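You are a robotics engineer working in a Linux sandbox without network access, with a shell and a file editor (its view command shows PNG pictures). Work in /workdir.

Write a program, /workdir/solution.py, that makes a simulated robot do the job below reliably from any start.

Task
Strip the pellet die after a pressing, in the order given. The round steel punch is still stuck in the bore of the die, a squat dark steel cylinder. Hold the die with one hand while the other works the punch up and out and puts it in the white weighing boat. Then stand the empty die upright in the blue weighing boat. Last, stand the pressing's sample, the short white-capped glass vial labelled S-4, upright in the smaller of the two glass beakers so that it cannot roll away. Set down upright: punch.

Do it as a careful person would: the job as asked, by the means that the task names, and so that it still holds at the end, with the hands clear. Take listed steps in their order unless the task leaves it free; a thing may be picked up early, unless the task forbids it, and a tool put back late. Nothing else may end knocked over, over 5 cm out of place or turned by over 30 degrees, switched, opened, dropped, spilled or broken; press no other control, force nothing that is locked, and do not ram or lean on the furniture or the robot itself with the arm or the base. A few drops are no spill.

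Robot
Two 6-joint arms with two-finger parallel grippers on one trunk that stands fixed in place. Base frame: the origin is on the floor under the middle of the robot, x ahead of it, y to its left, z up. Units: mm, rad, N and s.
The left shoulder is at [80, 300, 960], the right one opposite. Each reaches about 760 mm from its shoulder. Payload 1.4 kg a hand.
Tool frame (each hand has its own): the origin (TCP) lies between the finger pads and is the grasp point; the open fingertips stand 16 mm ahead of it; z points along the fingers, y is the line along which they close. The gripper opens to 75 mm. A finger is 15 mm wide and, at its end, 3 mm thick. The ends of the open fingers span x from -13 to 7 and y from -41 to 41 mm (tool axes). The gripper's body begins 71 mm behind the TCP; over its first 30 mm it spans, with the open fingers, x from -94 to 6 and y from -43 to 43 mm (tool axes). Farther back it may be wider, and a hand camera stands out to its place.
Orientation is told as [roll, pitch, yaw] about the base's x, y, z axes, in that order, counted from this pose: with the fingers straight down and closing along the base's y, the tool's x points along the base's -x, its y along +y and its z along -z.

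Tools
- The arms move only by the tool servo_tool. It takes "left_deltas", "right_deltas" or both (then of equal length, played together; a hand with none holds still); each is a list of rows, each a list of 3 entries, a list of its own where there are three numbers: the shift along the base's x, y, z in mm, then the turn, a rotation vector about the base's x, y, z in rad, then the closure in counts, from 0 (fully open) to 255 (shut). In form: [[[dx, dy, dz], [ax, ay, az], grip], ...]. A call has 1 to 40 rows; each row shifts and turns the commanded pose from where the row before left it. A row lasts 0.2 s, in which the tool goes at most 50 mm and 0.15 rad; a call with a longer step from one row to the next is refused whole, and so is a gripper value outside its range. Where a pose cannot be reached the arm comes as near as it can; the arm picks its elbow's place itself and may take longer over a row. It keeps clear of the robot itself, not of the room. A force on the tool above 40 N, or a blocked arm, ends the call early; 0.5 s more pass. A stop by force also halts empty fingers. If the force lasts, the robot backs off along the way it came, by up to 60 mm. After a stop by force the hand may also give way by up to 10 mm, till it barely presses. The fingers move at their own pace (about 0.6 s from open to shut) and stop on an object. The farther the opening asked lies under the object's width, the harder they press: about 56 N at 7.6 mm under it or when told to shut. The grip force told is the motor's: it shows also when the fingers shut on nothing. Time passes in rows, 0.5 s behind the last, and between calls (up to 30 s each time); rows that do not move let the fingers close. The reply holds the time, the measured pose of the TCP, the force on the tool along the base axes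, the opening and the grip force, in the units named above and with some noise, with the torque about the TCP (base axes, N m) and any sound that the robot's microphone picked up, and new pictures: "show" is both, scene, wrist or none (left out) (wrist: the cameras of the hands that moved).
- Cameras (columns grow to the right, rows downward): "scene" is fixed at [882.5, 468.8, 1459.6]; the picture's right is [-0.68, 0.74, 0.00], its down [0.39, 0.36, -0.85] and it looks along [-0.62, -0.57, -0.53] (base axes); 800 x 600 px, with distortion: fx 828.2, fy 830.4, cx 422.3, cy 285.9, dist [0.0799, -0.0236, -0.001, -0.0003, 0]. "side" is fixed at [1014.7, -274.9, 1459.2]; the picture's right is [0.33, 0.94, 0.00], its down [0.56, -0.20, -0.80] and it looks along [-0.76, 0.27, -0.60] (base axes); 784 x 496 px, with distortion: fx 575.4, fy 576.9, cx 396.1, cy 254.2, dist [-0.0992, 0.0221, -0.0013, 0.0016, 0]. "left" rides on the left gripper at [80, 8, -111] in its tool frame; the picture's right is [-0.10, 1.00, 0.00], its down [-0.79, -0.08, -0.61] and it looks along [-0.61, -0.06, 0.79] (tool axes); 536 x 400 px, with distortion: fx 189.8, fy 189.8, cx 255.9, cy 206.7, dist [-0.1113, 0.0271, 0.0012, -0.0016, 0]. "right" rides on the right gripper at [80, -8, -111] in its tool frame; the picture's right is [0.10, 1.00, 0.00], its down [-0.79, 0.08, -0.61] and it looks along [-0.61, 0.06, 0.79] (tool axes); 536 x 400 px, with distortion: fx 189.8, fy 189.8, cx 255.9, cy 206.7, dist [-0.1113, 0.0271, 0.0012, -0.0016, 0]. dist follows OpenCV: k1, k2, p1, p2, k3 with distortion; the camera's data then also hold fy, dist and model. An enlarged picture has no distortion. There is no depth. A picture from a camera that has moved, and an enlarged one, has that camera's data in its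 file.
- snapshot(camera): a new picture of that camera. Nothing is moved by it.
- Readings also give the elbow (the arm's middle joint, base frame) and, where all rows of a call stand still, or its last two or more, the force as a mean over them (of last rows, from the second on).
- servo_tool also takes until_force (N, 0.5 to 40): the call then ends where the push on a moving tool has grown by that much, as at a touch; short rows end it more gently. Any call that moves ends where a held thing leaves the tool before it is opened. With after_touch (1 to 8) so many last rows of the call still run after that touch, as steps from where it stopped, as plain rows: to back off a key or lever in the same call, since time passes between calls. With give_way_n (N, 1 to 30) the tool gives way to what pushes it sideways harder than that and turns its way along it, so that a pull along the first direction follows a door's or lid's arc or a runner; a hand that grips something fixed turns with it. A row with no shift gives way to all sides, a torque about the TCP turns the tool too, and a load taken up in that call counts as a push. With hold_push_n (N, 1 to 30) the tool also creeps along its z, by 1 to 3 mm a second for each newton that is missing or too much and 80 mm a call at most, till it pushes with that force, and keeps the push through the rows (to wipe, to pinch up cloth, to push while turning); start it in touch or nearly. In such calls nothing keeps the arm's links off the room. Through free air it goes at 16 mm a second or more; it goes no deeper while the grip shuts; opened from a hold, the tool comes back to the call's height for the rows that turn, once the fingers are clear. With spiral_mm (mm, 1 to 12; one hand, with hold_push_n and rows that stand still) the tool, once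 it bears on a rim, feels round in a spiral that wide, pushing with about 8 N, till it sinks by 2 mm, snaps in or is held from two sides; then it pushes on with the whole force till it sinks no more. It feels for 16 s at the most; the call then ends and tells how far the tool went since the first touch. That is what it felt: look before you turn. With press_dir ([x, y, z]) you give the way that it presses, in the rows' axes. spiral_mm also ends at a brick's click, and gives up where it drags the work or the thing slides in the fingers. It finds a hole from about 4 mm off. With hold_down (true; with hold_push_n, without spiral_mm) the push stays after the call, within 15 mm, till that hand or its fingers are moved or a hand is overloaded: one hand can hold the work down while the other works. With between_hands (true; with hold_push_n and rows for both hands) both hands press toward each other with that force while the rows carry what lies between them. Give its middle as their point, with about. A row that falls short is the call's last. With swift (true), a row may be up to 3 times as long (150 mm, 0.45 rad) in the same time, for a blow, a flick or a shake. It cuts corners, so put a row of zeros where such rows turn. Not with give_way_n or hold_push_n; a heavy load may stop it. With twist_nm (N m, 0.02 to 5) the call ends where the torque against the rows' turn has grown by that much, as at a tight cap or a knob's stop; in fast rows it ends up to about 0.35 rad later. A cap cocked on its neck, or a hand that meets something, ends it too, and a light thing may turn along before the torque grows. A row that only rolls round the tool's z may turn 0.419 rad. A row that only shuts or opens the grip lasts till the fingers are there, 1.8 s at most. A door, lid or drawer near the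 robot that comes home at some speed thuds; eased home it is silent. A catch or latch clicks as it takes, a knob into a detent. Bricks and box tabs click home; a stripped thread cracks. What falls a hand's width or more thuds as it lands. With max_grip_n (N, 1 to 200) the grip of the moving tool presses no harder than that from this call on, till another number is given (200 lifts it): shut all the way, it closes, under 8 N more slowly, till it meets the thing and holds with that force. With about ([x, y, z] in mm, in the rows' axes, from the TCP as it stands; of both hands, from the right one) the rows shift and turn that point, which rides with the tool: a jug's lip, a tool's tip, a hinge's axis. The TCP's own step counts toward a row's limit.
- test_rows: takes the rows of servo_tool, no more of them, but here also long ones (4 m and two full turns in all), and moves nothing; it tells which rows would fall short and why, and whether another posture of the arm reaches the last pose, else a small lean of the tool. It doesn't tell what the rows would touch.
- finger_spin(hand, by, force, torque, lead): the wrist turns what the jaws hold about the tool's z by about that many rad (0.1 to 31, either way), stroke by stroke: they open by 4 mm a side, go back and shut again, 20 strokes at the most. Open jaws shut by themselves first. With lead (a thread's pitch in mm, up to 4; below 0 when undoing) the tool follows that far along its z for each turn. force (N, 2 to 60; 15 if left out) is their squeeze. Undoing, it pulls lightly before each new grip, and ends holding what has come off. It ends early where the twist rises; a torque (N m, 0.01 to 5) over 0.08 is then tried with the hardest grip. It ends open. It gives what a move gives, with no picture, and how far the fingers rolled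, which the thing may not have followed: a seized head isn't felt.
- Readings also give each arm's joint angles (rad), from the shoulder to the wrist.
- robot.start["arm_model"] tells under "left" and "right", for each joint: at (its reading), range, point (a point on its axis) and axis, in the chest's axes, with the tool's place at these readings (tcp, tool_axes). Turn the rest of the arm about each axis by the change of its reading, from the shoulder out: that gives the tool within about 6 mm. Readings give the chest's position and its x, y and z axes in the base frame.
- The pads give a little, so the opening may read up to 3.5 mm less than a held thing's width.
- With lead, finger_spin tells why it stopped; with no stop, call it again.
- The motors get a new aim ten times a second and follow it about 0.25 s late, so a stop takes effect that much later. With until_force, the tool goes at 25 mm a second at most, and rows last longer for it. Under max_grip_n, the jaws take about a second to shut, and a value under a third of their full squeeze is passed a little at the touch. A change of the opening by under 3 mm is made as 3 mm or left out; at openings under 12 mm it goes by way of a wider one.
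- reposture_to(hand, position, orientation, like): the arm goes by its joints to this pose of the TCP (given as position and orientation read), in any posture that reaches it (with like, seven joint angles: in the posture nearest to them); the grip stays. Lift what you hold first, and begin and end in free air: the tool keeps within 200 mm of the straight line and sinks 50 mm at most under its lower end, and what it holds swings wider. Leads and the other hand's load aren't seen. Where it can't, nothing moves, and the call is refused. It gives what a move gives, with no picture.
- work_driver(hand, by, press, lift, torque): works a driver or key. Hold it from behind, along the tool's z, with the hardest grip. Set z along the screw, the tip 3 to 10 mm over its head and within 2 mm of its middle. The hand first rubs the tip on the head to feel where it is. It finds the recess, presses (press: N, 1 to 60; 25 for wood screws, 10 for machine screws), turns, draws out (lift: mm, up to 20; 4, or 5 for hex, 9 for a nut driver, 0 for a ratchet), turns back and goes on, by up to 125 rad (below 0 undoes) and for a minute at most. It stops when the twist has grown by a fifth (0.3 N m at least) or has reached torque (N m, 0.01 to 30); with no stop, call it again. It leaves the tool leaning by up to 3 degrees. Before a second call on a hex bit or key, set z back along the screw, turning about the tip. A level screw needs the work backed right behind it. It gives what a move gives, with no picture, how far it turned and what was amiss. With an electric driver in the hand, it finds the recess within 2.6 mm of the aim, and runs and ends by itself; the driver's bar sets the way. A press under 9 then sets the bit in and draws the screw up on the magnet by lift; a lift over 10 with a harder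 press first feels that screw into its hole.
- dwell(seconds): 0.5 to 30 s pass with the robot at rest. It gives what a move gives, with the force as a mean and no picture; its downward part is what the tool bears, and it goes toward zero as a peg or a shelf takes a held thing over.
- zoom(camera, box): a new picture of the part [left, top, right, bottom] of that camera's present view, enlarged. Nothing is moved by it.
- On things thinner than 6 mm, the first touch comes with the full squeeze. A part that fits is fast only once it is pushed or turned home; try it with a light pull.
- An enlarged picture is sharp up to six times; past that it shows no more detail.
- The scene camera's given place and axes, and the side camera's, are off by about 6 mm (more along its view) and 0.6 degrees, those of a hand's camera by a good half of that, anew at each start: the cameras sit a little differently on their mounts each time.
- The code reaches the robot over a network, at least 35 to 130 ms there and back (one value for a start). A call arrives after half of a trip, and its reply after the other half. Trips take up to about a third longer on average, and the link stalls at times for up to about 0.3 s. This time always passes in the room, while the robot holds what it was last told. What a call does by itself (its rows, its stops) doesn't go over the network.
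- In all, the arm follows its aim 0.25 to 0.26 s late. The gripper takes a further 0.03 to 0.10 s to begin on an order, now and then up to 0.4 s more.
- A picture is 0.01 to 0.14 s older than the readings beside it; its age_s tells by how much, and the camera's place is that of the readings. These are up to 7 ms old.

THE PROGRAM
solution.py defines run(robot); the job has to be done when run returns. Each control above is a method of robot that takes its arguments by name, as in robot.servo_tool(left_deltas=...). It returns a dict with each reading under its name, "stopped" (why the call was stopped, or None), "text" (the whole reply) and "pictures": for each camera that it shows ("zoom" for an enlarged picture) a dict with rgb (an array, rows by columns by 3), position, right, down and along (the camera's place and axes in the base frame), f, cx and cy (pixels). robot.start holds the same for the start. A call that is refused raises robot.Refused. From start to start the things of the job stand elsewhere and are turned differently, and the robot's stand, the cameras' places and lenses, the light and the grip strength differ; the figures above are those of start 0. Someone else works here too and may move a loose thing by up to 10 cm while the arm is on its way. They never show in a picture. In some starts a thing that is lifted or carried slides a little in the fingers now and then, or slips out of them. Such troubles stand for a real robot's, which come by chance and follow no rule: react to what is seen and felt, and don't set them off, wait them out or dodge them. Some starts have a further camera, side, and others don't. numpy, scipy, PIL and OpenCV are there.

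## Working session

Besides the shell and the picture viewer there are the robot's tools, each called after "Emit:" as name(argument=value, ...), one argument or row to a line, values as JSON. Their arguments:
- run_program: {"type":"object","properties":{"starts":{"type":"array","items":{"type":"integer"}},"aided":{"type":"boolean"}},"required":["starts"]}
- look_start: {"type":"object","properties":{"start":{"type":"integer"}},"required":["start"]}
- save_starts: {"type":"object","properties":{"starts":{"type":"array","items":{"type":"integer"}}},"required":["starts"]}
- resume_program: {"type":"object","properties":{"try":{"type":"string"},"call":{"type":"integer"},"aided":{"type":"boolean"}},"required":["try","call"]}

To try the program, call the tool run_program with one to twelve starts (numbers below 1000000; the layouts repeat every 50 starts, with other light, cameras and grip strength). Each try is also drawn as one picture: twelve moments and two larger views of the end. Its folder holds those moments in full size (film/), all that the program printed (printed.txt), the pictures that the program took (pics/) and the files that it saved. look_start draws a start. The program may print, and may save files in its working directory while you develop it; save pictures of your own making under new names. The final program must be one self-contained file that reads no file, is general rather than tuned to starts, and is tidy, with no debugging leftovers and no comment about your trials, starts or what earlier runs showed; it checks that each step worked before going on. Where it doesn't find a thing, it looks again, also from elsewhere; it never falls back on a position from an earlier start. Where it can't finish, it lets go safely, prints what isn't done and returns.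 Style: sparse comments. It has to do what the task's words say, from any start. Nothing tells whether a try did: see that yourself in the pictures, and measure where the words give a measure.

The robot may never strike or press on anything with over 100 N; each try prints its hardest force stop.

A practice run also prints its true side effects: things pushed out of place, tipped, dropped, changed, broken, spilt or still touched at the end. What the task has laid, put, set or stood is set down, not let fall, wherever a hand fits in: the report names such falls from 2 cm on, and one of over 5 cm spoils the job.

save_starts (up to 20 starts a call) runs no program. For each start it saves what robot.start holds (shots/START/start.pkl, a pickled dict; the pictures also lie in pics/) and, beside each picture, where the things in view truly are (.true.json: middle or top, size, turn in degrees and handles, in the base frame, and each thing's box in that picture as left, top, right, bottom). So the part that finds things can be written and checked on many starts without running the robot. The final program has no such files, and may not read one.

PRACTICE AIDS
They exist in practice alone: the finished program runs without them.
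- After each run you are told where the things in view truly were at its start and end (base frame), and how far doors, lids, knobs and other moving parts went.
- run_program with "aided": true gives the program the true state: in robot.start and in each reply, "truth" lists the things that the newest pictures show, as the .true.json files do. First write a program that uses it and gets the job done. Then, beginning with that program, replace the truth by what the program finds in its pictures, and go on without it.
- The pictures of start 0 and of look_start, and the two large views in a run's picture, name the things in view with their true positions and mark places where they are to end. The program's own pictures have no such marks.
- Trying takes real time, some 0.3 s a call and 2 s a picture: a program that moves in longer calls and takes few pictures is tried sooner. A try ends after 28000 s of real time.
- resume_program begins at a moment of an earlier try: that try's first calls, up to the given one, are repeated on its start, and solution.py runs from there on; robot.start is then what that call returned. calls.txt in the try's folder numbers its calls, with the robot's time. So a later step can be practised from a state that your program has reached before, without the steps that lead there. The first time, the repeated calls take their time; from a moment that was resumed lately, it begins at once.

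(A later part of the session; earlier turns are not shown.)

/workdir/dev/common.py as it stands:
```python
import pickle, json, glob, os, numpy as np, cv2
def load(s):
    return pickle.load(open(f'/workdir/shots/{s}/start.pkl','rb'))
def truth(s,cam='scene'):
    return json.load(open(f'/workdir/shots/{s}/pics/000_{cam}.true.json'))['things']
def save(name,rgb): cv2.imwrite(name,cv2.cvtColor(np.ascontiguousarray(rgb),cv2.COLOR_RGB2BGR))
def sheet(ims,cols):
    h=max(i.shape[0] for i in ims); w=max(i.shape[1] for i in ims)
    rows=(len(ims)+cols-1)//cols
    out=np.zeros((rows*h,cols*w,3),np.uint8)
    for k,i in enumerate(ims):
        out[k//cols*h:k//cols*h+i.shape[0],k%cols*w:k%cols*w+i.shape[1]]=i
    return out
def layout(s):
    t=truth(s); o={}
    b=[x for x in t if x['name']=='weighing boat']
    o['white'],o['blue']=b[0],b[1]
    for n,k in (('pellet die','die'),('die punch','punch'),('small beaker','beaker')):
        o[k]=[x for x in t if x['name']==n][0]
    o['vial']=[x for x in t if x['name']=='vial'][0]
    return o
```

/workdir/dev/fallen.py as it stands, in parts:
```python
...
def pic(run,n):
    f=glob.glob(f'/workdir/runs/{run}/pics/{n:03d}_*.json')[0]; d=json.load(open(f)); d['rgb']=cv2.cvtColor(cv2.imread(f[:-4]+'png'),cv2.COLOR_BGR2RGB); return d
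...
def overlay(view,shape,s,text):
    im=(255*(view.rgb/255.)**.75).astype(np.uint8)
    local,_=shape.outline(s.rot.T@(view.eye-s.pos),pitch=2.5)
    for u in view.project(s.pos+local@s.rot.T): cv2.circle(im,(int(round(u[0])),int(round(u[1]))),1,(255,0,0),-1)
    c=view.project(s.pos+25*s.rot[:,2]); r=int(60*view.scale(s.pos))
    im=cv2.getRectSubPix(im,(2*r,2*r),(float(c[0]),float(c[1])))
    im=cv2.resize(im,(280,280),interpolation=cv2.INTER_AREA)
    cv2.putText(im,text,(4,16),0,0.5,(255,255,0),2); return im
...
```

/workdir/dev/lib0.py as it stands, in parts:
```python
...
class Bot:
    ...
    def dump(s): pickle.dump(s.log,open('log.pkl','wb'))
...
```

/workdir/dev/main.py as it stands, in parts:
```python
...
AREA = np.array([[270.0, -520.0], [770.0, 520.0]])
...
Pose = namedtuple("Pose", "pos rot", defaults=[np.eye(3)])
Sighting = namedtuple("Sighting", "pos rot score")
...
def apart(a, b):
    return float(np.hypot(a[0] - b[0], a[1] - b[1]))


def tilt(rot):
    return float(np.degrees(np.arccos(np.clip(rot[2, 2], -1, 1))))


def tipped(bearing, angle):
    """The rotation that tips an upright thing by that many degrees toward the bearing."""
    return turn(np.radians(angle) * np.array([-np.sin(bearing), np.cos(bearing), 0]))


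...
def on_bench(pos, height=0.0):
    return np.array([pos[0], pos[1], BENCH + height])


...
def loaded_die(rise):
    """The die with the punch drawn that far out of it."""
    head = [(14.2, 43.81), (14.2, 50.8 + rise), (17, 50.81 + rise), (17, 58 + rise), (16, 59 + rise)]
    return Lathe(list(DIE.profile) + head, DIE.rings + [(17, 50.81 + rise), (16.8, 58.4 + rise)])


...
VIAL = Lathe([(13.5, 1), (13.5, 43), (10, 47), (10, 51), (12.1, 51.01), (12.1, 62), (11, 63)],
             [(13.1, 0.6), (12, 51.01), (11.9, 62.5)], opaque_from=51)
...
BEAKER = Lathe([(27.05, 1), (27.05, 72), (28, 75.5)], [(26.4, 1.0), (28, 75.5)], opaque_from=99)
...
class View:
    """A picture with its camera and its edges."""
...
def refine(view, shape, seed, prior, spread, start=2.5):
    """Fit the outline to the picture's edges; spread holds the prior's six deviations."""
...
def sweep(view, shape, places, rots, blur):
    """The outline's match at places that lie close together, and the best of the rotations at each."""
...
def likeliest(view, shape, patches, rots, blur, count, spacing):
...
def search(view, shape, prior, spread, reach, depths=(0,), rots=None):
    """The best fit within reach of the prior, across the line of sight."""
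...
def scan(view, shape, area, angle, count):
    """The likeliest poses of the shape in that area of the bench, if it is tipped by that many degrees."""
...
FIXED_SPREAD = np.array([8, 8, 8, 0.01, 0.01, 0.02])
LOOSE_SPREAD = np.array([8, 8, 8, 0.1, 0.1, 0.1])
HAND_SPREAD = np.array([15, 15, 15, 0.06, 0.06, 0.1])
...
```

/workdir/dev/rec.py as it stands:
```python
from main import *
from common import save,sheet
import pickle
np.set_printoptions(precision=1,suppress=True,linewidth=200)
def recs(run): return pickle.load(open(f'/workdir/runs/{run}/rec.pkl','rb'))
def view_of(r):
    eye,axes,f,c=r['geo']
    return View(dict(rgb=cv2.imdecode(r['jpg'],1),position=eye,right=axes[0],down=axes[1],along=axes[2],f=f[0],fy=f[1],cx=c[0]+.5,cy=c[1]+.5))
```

```bash
cd /workdir/dev; cat > t10.py <<'E'
from fallen import *
import pickle,sys,main
SAT=float(sys.argv[1])
def field(self,blur):
    if not self.blurred:
        gx, gy = self.gradient
        xx, yy, xy = ((a * b).sum(2) for a, b in ((gx, gx), (gy, gy), (gx, gy)))
        self.blurred[0] = np.dstack([xx - yy, 2 * xy]) * ((1 - self.hidden) / (xx + yy + (3 * self.noise) ** 2))[..., None]
    blur = round(max(0.7, blur), 1)
    if blur not in self.blurred:
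        f = cv2.GaussianBlur(self.blurred[0], (0, 0), blur)
        self.blurred[blur] = f/np.sqrt((f*f).sum(2,keepdims=True)+(SAT/blur)**2) if SAT else f
    return self.blurred[blur]
View.field=field
def postures(view,shape,spot,half=50):
    steps=np.arange(-half,half+1,2.0); grid=np.stack(np.meshgrid(steps,steps,[0]),-1).reshape(-1,3)
    seeds=[]
    for angle in range(0,181,15):
        for bearing in np.linspace(0,2*np.pi,max(1,int(30*np.sin(np.radians(angle)))),endpoint=False):
            rot=tipped(bearing,angle); mid=shape.height/2*rot[:,2]
            places=on_bench(spot,-(shape.hull[:,:3]@rot[2]).min())+grid-mid*[1,1,0]
            sc,_=sweep(view,shape,places,[rot],1.0); k=sc.argmax()
            seeds.append(Sighting(places[k],rot,sc[k]))
    return sorted(seeds,key=lambda s:-s.score)
ims=[]
for run,n,name,c,t in pickle.load(open('cases.pkl','rb')):
    v=View(pic(run,n)); shape=getattr(main,name); t0=time.time()
    seeds=postures(v,shape,np.array(c)+[10,-8,0]); t1=time.time()
    fits=[refine(v,shape,s,s,LOOSE_SPREAD) for s in seeds[:30]]; t2=time.time()
    k=int(np.argmax([f.score for f in fits])); b=fits[k]; first=min(i for i,f in enumerate(fits) if f.score>b.score-0.03)
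    rival=max([f.score for f in fits if tilt(f.rot.T@b.rot)>30] or [0])
    print(run[-3:],n,'%.2f'%b.score,'rank',first,'rival %.2f'%rival,'err',b.pos+shape.height/2*b.rot[:,2]-c,'tilt %.0f/%d'%(tilt(b.rot),t),'%.1f %.1f s'%(t1-t0,t2-t1))
    ims.append(overlay(v,shape,b,f'{run[-3:]} {n} {b.score:.2f}'))
save('a.png',sheet(ims,6))
E
(python3 t10.py 0 > o0.txt &  python3 t10.py 0.8 > o1.txt; wait); cat o0.txt; echo; cat o1.txt; python3 t10.py 0.8 >/dev/null
```

```text
106 128 0.43 rank 0 rival 0.41 err [15.  11.  -1.3] tilt 87/90 4.1 1.6 s
106 132 0.46 rank 0 rival 0.45 err [ 6.8 12.4 -2.6] tilt 92/90 5.6 1.5 s
106 139 0.30 rank 8 rival 0.25 err [-20.5 -21.4   1.8] tilt 90/90 5.1 1.1 s
106 157 0.37 rank 13 rival 0.35 err [-13.6  15.6   1.5] tilt 88/90 3.7 0.9 s
106 171 0.50 rank 21 rival 0.42 err [-0.8 26.   0.3] tilt 88/90 3.2 1.5 s
106 174 0.49 rank 21 rival 0.41 err [-1.  25.6  0.6] tilt 88/90 3.4 1.5 s
107 93 0.41 rank 14 rival 0.39 err [21.6 11.9  7.3] tilt 101/86 3.8 2.1 s
107 391 0.49 rank 18 rival 0.44 err [21.1 12.2  7.3] tilt 165/86 3.0 0.9 s
107 108 0.41 rank 0 rival 0.41 err [11.6 20.3 11.5] tilt 133/86 3.8 0.9 s
107 403 0.42 rank 0 rival 0.40 err [18.5 12.4 13.8] tilt 141/86 4.7 1.1 s
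108 139 0.82 rank 1 rival 0.60 err [-2.2 -0.6  1. ] tilt 179/180 5.3 1.2 s
108 194 0.81 rank 1 rival 0.61 err [-2.2 -0.6  1. ] tilt 179/180 3.7 1.4 s
108 150 0.81 rank 0 rival 0.51 err [ 8.3 -2.7 -4.3] tilt 179/180 4.4 1.1 s
108 195 0.82 rank 0 rival 0.54 err [ 8.4 -2.7 -4.2] tilt 179/180 3.4 1.4 s
108 161 0.70 rank 1 rival 0.56 err [ 0.6 -7.8  4.2] tilt 178/180 2.7 1.1 s
108 174 0.66 rank 0 rival 0.38 err [ 0.4 -8.6  4.1] tilt 179/180 2.6 1.1 s
108 187 0.75 rank 1 rival 0.41 err [ 0.6 -8.5  4.6] tilt 178/180 2.8 1.7 s
108 200 0.71 rank 0 rival 0.40 err [-0.3 -6.8  4.6] tilt 179/180 3.3 0.9 s
109 84 0.71 rank 10 rival 0.35 err [ 6.6 -0.3 -5.5] tilt 89/90 3.9 1.1 s
109 89 0.73 rank 16 rival 0.34 err [ 6.6 -0.4 -5.4] tilt 89/90 4.0 1.1 s
109 93 0.34 rank 3 rival 0.34 err [23.6  7.1 14.8] tilt 29/90 3.3 1.0 s
109 96 0.36 rank 4 rival 0.35 err [25.2 15.  14. ] tilt 150/90 2.4 0.9 s

106 128 0.52 rank 4 rival 0.42 err [12.4  2.5  3.3] tilt 88/90 4.9 1.0 s
106 132 0.53 rank 4 rival 0.52 err [4.5 3.3 1. ] tilt 93/90 6.0 1.1 s
106 139 0.37 rank 26 rival 0.29 err [ 52.2 -35.3  10.9] tilt 120/90 5.1 1.2 s
106 157 0.36 rank 17 rival 0.35 err [-16.5  10.9  -0.7] tilt 91/90 3.4 1.1 s
106 171 0.50 rank 10 rival 0.42 err [-0.7 26.1  0.2] tilt 88/90 3.8 1.4 s
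106 174 0.49 rank 11 rival 0.41 err [-0.9 25.7  0.5] tilt 88/90 3.6 1.6 s
107 93 0.68 rank 7 rival 0.48 err [18.9 18.3  1.1] tilt 88/86 4.5 1.8 s
107 391 0.68 rank 8 rival 0.49 err [18.8 18.5  0.9] tilt 88/86 5.0 1.6 s
107 108 0.41 rank 0 rival 0.41 err [11.4 19.8 10.7] tilt 132/86 5.1 1.0 s
107 403 0.42 rank 4 rival 0.39 err [18.5 12.4 13.8] tilt 141/86 4.2 1.6 s
108 139 0.82 rank 0 rival 0.60 err [-2.2 -0.6  1. ] tilt 179/180 4.9 1.0 s
108 194 0.81 rank 0 rival 0.61 err [-2.2 -0.6  1. ] tilt 179/180 5.4 1.0 s
108 150 0.81 rank 0 rival 0.52 err [ 8.3 -2.7 -4.3] tilt 179/180 3.6 0.8 s
108 195 0.82 rank 0 rival 0.54 err [ 8.4 -2.7 -4.2] tilt 179/180 3.9 1.0 s
108 161 0.70 rank 0 rival 0.38 err [ 0.6 -7.8  4.1] tilt 178/180 3.0 1.2 s
108 174 0.66 rank 0 rival 0.38 err [ 0.4 -8.6  4.1] tilt 179/180 2.0 0.9 s
108 187 0.75 rank 0 rival 0.41 err [ 0.6 -8.5  4.6] tilt 178/180 3.3 1.0 s
108 200 0.71 rank 0 rival 0.40 err [-0.3 -6.8  4.6] tilt 179/180 3.0 1.0 s
109 84 0.71 rank 0 rival 0.43 err [ 6.7 -0.6 -5.2] tilt 89/90 4.7 1.0 s
109 89 0.73 rank 0 rival 0.34 err [ 6.7 -0.7 -5.2] tilt 89/90 4.3 2.0 s
109 93 0.76 rank 13 rival 0.46 err [ 3.6  3.5 -0.3] tilt 91/90 2.6 0.9 s
109 96 0.76 rank 12 rival 0.47 err [ 3.6  3.5 -0.2] tilt 91/90 2.6 0.9 s
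```

View /workdir/dev/a.png

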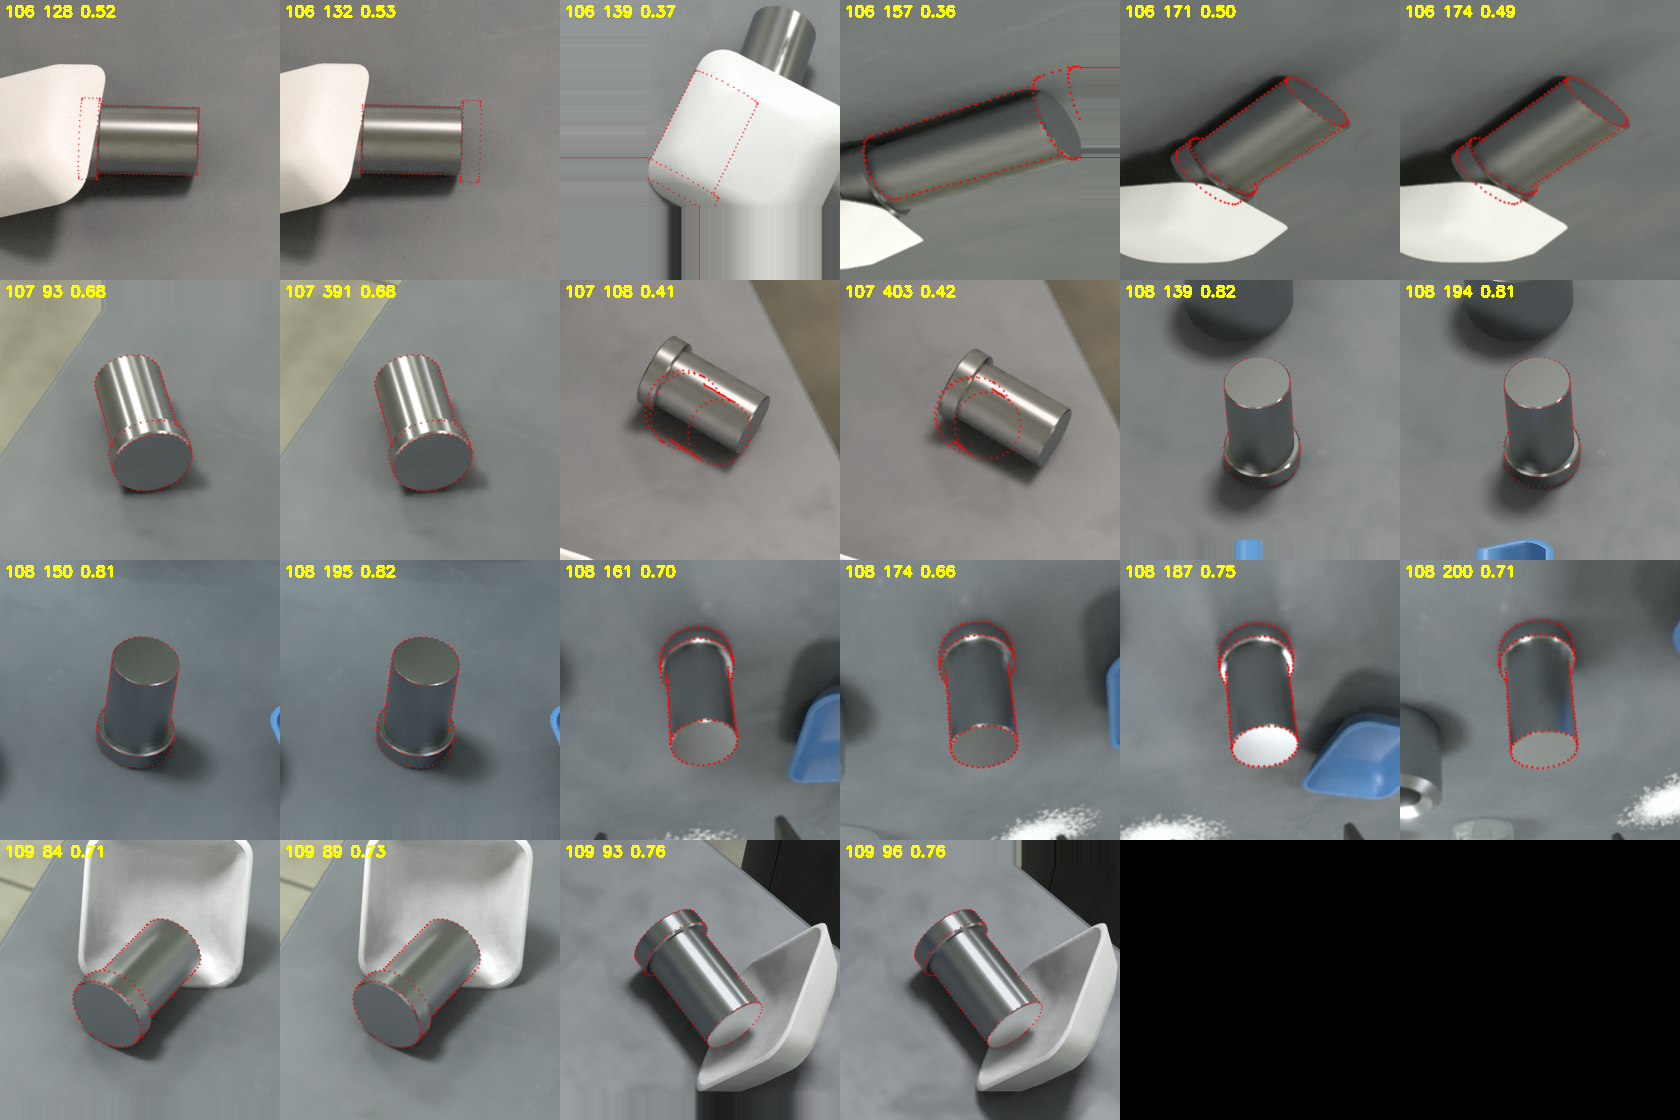

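```bash
cd /workdir/dev; cat > t10.py <<'E'
from fallen import *
import pickle,sys,main
SAT=float(sys.argv[1]); FINE=float(sys.argv[2])
def field(self,blur):
    if not self.blurred:
        gx, gy = self.gradient
        xx, yy, xy = ((a * b).sum(2) for a, b in ((gx, gx), (gy, gy), (gx, gy)))
        f = np.dstack([xx - yy, 2 * xy]) * ((1 - self.hidden) / (xx + yy + (3 * self.noise) ** 2))[..., None]
        if FINE:
            g=np.sqrt(xx+yy); f*= ((g > FINE*cv2.GaussianBlur(g,(0,0),2.5)))[...,None]
        self.blurred[0]=f
    blur = round(max(0.7, blur), 1)
    if blur not in self.blurred:
        f = cv2.GaussianBlur(self.blurred[0], (0, 0), blur)
        self.blurred[blur] = f/np.sqrt((f*f).sum(2,keepdims=True)+(SAT/blur)**2) if SAT else f
    return self.blurred[blur]
View.field=field
def postures(view,shape,spot,half=40):
    steps=np.arange(-half,half+1,2.0); grid=np.stack(np.meshgrid(steps,steps,[0]),-1).reshape(-1,3)
    out=[]
    for angle,count in ((0,2),(20,2),(40,2),(57,2),(73,3),(88,12),(105,3),(125,2),(180,2)):
        seeds=[]
        for bearing in np.linspace(0,2*np.pi,max(1,int(30*np.sin(np.radians(angle)))),endpoint=False):
            rot=tipped(bearing,angle); mid=shape.height/2*rot[:,2]
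            places=on_bench(spot,-(shape.hull[:,:3]@rot[2]).min())+grid-mid*[1,1,0]
            seeds+=likeliest(view,shape,[places],[rot],1.0,2,4)
        out+=[(angle,k,s) for k,s in enumerate(sorted(seeds,key=lambda s:-s.score)[:count])]
    return out
ims=[]
for run,n,name,c,t in pickle.load(open('cases.pkl','rb')):
    if n in(194,195,174,187,200,391,89,96): continue
    v=View(pic(run,n)); shape=getattr(main,name); t0=time.time()
    seeds=postures(v,shape,np.array(c)+[10,-8,0]); t1=time.time()
    fits=[refine(v,shape,s,s,LOOSE_SPREAD) for a,k,s in seeds]; t2=time.time()
    k=int(np.argmax([f.score for f in fits])); b=fits[k]; first=[seeds[i][:2] for i,f in enumerate(fits) if f.score>b.score-0.03][:4]
    rival=max([f.score for f in fits if tilt(f.rot.T@b.rot)>30] or [0])
    print(run[-3:],n,'%.2f'%b.score,'rival %.2f'%rival,'err',b.pos+shape.height/2*b.rot[:,2]-c,'tilt %.0f/%d'%(tilt(b.rot),t),'%.1f %.1f s'%(t1-t0,t2-t1),first)
E
(python3 t10.py 0.8 0 > o0.txt &  python3 t10.py 0.4 1.15 > o1.txt; wait); cat o0.txt; echo; cat o1.txt
```

```text
106 128 0.57 rival 0.54 err [13.3  2.1  3. ] tilt 85/90 1.2 0.9 s [(88, 0)]
106 132 0.58 rival 0.53 err [13.   1.5  2.1] tilt 85/90 1.1 0.8 s [(88, 0)]
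106 139 0.37 rival 0.34 err [-1.1 -4.4  7.1] tilt 127/90 1.0 0.8 s [(125, 0), (125, 1)]
106 157 0.35 rival 0.31 err [-16.7  11.3  -0.9] tilt 89/90 0.9 0.7 s [(88, 8), (88, 9)]
106 171 0.50 rival 0.43 err [-0.7 26.2  0.2] tilt 88/90 0.8 0.7 s [(88, 0), (88, 4)]
107 93 0.68 rival 0.46 err [18.8 18.6  0.7] tilt 88/86 1.0 0.7 s [(88, 0)]
107 108 0.68 rival 0.50 err [2.3 4.  1.8] tilt 87/86 0.8 0.7 s [(88, 0), (88, 9)]
107 403 0.67 rival 0.50 err [2.4 4.3 2.2] tilt 88/86 0.9 0.7 s [(88, 0), (88, 8)]
108 139 0.82 rival 0.49 err [-2.2 -0.6  1. ] tilt 179/180 1.1 0.7 s [(180, 0), (180, 1)]
108 150 0.81 rival 0.49 err [ 8.3 -2.7 -4.3] tilt 179/180 1.2 0.8 s [(180, 0), (180, 1)]
108 161 0.70 rival 0.33 err [ 0.6 -7.8  4.1] tilt 178/180 0.8 0.7 s [(180, 0), (180, 1)]
109 84 0.71 rival 0.34 err [ 6.6 -0.3 -5.6] tilt 89/90 0.9 0.7 s [(88, 0)]
109 93 0.76 rival 0.45 err [ 3.4  3.3 -0.8] tilt 91/90 1.0 0.7 s [(88, 0)]

106 128 0.57 rival 0.54 err [13.3  2.3  3.4] tilt 85/90 1.2 0.8 s [(88, 0), (88, 8)]
106 132 0.58 rival 0.53 err [13.   1.5  2.1] tilt 85/90 1.1 0.8 s [(88, 0), (88, 4)]
106 139 0.37 rival 0.29 err [-1.1 -4.4  7.1] tilt 127/90 1.0 0.8 s [(125, 0)]
106 157 0.45 rival 0.34 err [-5.8 15.4  1.3] tilt 86/90 0.9 0.7 s [(88, 0), (88, 4)]
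106 171 0.50 rival 0.43 err [-0.7 26.2  0.2] tilt 88/90 0.8 0.7 s [(73, 1), (88, 0), (88, 2)]
107 93 0.68 rival 0.46 err [18.8 18.6  0.7] tilt 88/86 0.9 0.7 s [(88, 0)]
107 108 0.68 rival 0.50 err [2.3 4.  1.8] tilt 87/86 0.7 0.7 s [(88, 0), (88, 5), (88, 6)]
107 403 0.67 rival 0.50 err [2.4 4.3 2.2] tilt 88/86 1.0 0.7 s [(88, 0), (88, 4), (88, 7)]
108 139 0.82 rival 0.49 err [-2.2 -0.6  1. ] tilt 179/180 1.1 0.7 s [(180, 0), (180, 1)]
108 150 0.81 rival 0.48 err [ 8.3 -2.7 -4.3] tilt 179/180 1.2 0.8 s [(180, 0)]
108 161 0.70 rival 0.34 err [ 0.6 -7.8  4.1] tilt 178/180 0.8 0.8 s [(180, 0)]
109 84 0.71 rival 0.34 err [ 6.5  0.2 -6. ] tilt 89/90 1.0 0.8 s [(88, 0), (88, 3)]
109 93 0.76 rival 0.52 err [ 3.6  3.5 -0.4] tilt 89/90 1.0 0.7 s [(88, 0), (88, 4)]
```

```bash
cd /workdir/dev; cat > t11.py <<'E'
from rec import *
import common,sys,main,glob,os,collections
SAT=float(sys.argv[1])
def field(self,blur):
    if not self.blurred:
        gx, gy = self.gradient
        xx, yy, xy = ((a * b).sum(2) for a, b in ((gx, gx), (gy, gy), (gx, gy)))
        self.blurred[0] = np.dstack([xx - yy, 2 * xy]) * ((1 - self.hidden) / (xx + yy + (3 * self.noise) ** 2))[..., None]
    blur = round(max(0.7, blur), 1)
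    if blur not in self.blurred:
        f = cv2.GaussianBlur(self.blurred[0], (0, 0), blur)
        self.blurred[blur] = f/np.sqrt((f*f).sum(2,keepdims=True)+(SAT/blur)**2) if SAT else f
    return self.blurred[blur]
View.field=field
R=collections.defaultdict(list)
for s in range(40):
    st=common.load(s); L=common.layout(s)
    for cam in ('scene','side'):
        if cam not in st['pictures']: continue
        v=View(st['pictures'][cam])
        for key,shape in (('die',loaded_die(0)),('vial',VIAL),('beaker',BEAKER)):
            g=scan(v,shape,AREA,0,8); r=[k for k,x in enumerate(g) if apart(x.pos,L[key]['centre'])<32]
            R[key,cam].append(str(r[0]) if r else '-')
for k,v in R.items(): print(k,''.join(v))
out=[]
for run in sorted(glob.glob('/workdir/runs/014*'))+sorted(glob.glob('/workdir/runs/013_start[234]')):
    for k,r in enumerate(recs(os.path.basename(run))):
        if r['kind']!='look' or r['name']=='OpenFingers' or r['s'][2]<0.45: continue
        shape=loaded_die(0) if r['name'][:4]=='LOAD' else getattr(main,r['name']); v=view_of(r)
        hand=r['cam'] in('left','right')
        s=search(v,shape,Pose(*r['prior']),HAND_SPREAD,r['reach'],np.linspace(-.6,.6,5)*r['reach']) if hand else search(v,shape,Pose(*r['prior']),LOOSE_SPREAD if r['name'] not in('BOAT','BEAKER') else FIXED_SPREAD,r['reach'])
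        out.append((run[-11:],k,r['cam'],r['name'],s.score))
pickle.dump(out,open(f'sat{SAT}.pkl','wb'))
E
(python3 t11.py 0 > o0.txt &  python3 t11.py 0.8 > o1.txt; wait); cat o0.txt; echo; cat o1.txt; python3 - <<'E'
import pickle
a,b=[pickle.load(open(f'/workdir/dev/sat{x}.pkl','rb')) for x in (0.0,0.8)]
print(len(a))
for x,y in zip(a,b):
    if abs(x[-1]-y[-1])>0.04: print(*x[:-1],'%.2f %.2f'%(x[-1],y[-1]))
E
```

```text
('die', 'scene') 0000000000000000000000000000000000000000
('vial', 'scene') 0000110000000000200010000001300000000000
('beaker', 'scene') 0000000000002003010000000000200100400000
('die', 'side') 0000000000010000210000100000000700000000
('vial', 'side') 0201142001110010-0101001500-020300-00005
('beaker', 'side') 0010501101000000-00003000000000103013027

('die', 'scene') 0000000000000000000000000000000000000000
('vial', 'scene') 0000510000000000110210000001400000010000
('beaker', 'scene') 0000000000000000010000000000200100002000
('die', 'side') 0000000000010000210000101000000500000000
('vial', 'side') 0301031000110010-0001000500-020300-00014
('beaker', 'side') 0010301101000000-00002000000000101013005Traceback (most recent call last):
  File "/workdir/dev/t11.py", line 31, in <module>
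    s=search(v,shape,Pose(*r['prior']),HAND_SPREAD,r['reach'],np.linspace(-.6,.6,5)*r['reach']) if hand else search(v,shape,Pose(*r['prior']),LOOSE_SPREAD if r['name'] not in('BOAT','BEAKER') else FIXED_SPREAD,r['reach'])
                                                                                                                            ~~~~^^^^^^^^^^^^^
TypeError: Pose.__new__() takes from 2 to 3 positional arguments but 4 were given
Traceback (most recent call last):
  File "/workdir/dev/t11.py", line 31, in <module>
    s=search(v,shape,Pose(*r['prior']),HAND_SPREAD,r['reach'],np.linspace(-.6,.6,5)*r['reach']) if hand else search(v,shape,Pose(*r['prior']),LOOSE_SPREAD if r['name'] not in('BOAT','BEAKER') else FIXED_SPREAD,r['reach'])
                                                                                                                            ~~~~^^^^^^^^^^^^^
TypeError: Pose.__new__() takes from 2 to 3 positional arguments but 4 were given
Traceback (most recent call last):
  File "<stdin>", line 2, in <module>
FileNotFoundError: [Errno 2] No such file or directory: '/workdir/dev/sat0.0.pkl'
```

```bash
cd /workdir/dev; sed -i "s/Pose(\*r\['prior'\])/Pose(*r['prior'][:2])/g; s/for s in range(40):/for s in range(0):/" t11.py; (python3 t11.py 0 &  python3 t11.py 0.8; wait); python3 - <<'E'
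import pickle
a,b=[pickle.load(open(f'/workdir/dev/sat{x}.pkl','rb')) for x in (0.0,0.8)]
print(len(a))
for x,y in zip(a,b):
    if abs(x[-1]-y[-1])>0.04: print(*x[:-1],'%.2f %.2f'%(x[-1],y[-1]))
E
```

```text
374
014_start17 27 left BOAT 0.71 0.80
014_start17 41 left BOAT 0.61 0.55
014_start17 51 scene PUNCH 0.63 0.67
014_start17 65 scene BEAKER 0.70 0.64
/013_start2 4 scene BEAKER 0.70 0.77
/013_start2 34 scene BEAKER 0.70 0.77
/013_start2 48 scene BEAKER 0.71 0.77
/013_start4 31 left BOAT 0.60 0.70
/013_start4 78 scene BEAKER 0.60 0.75
```

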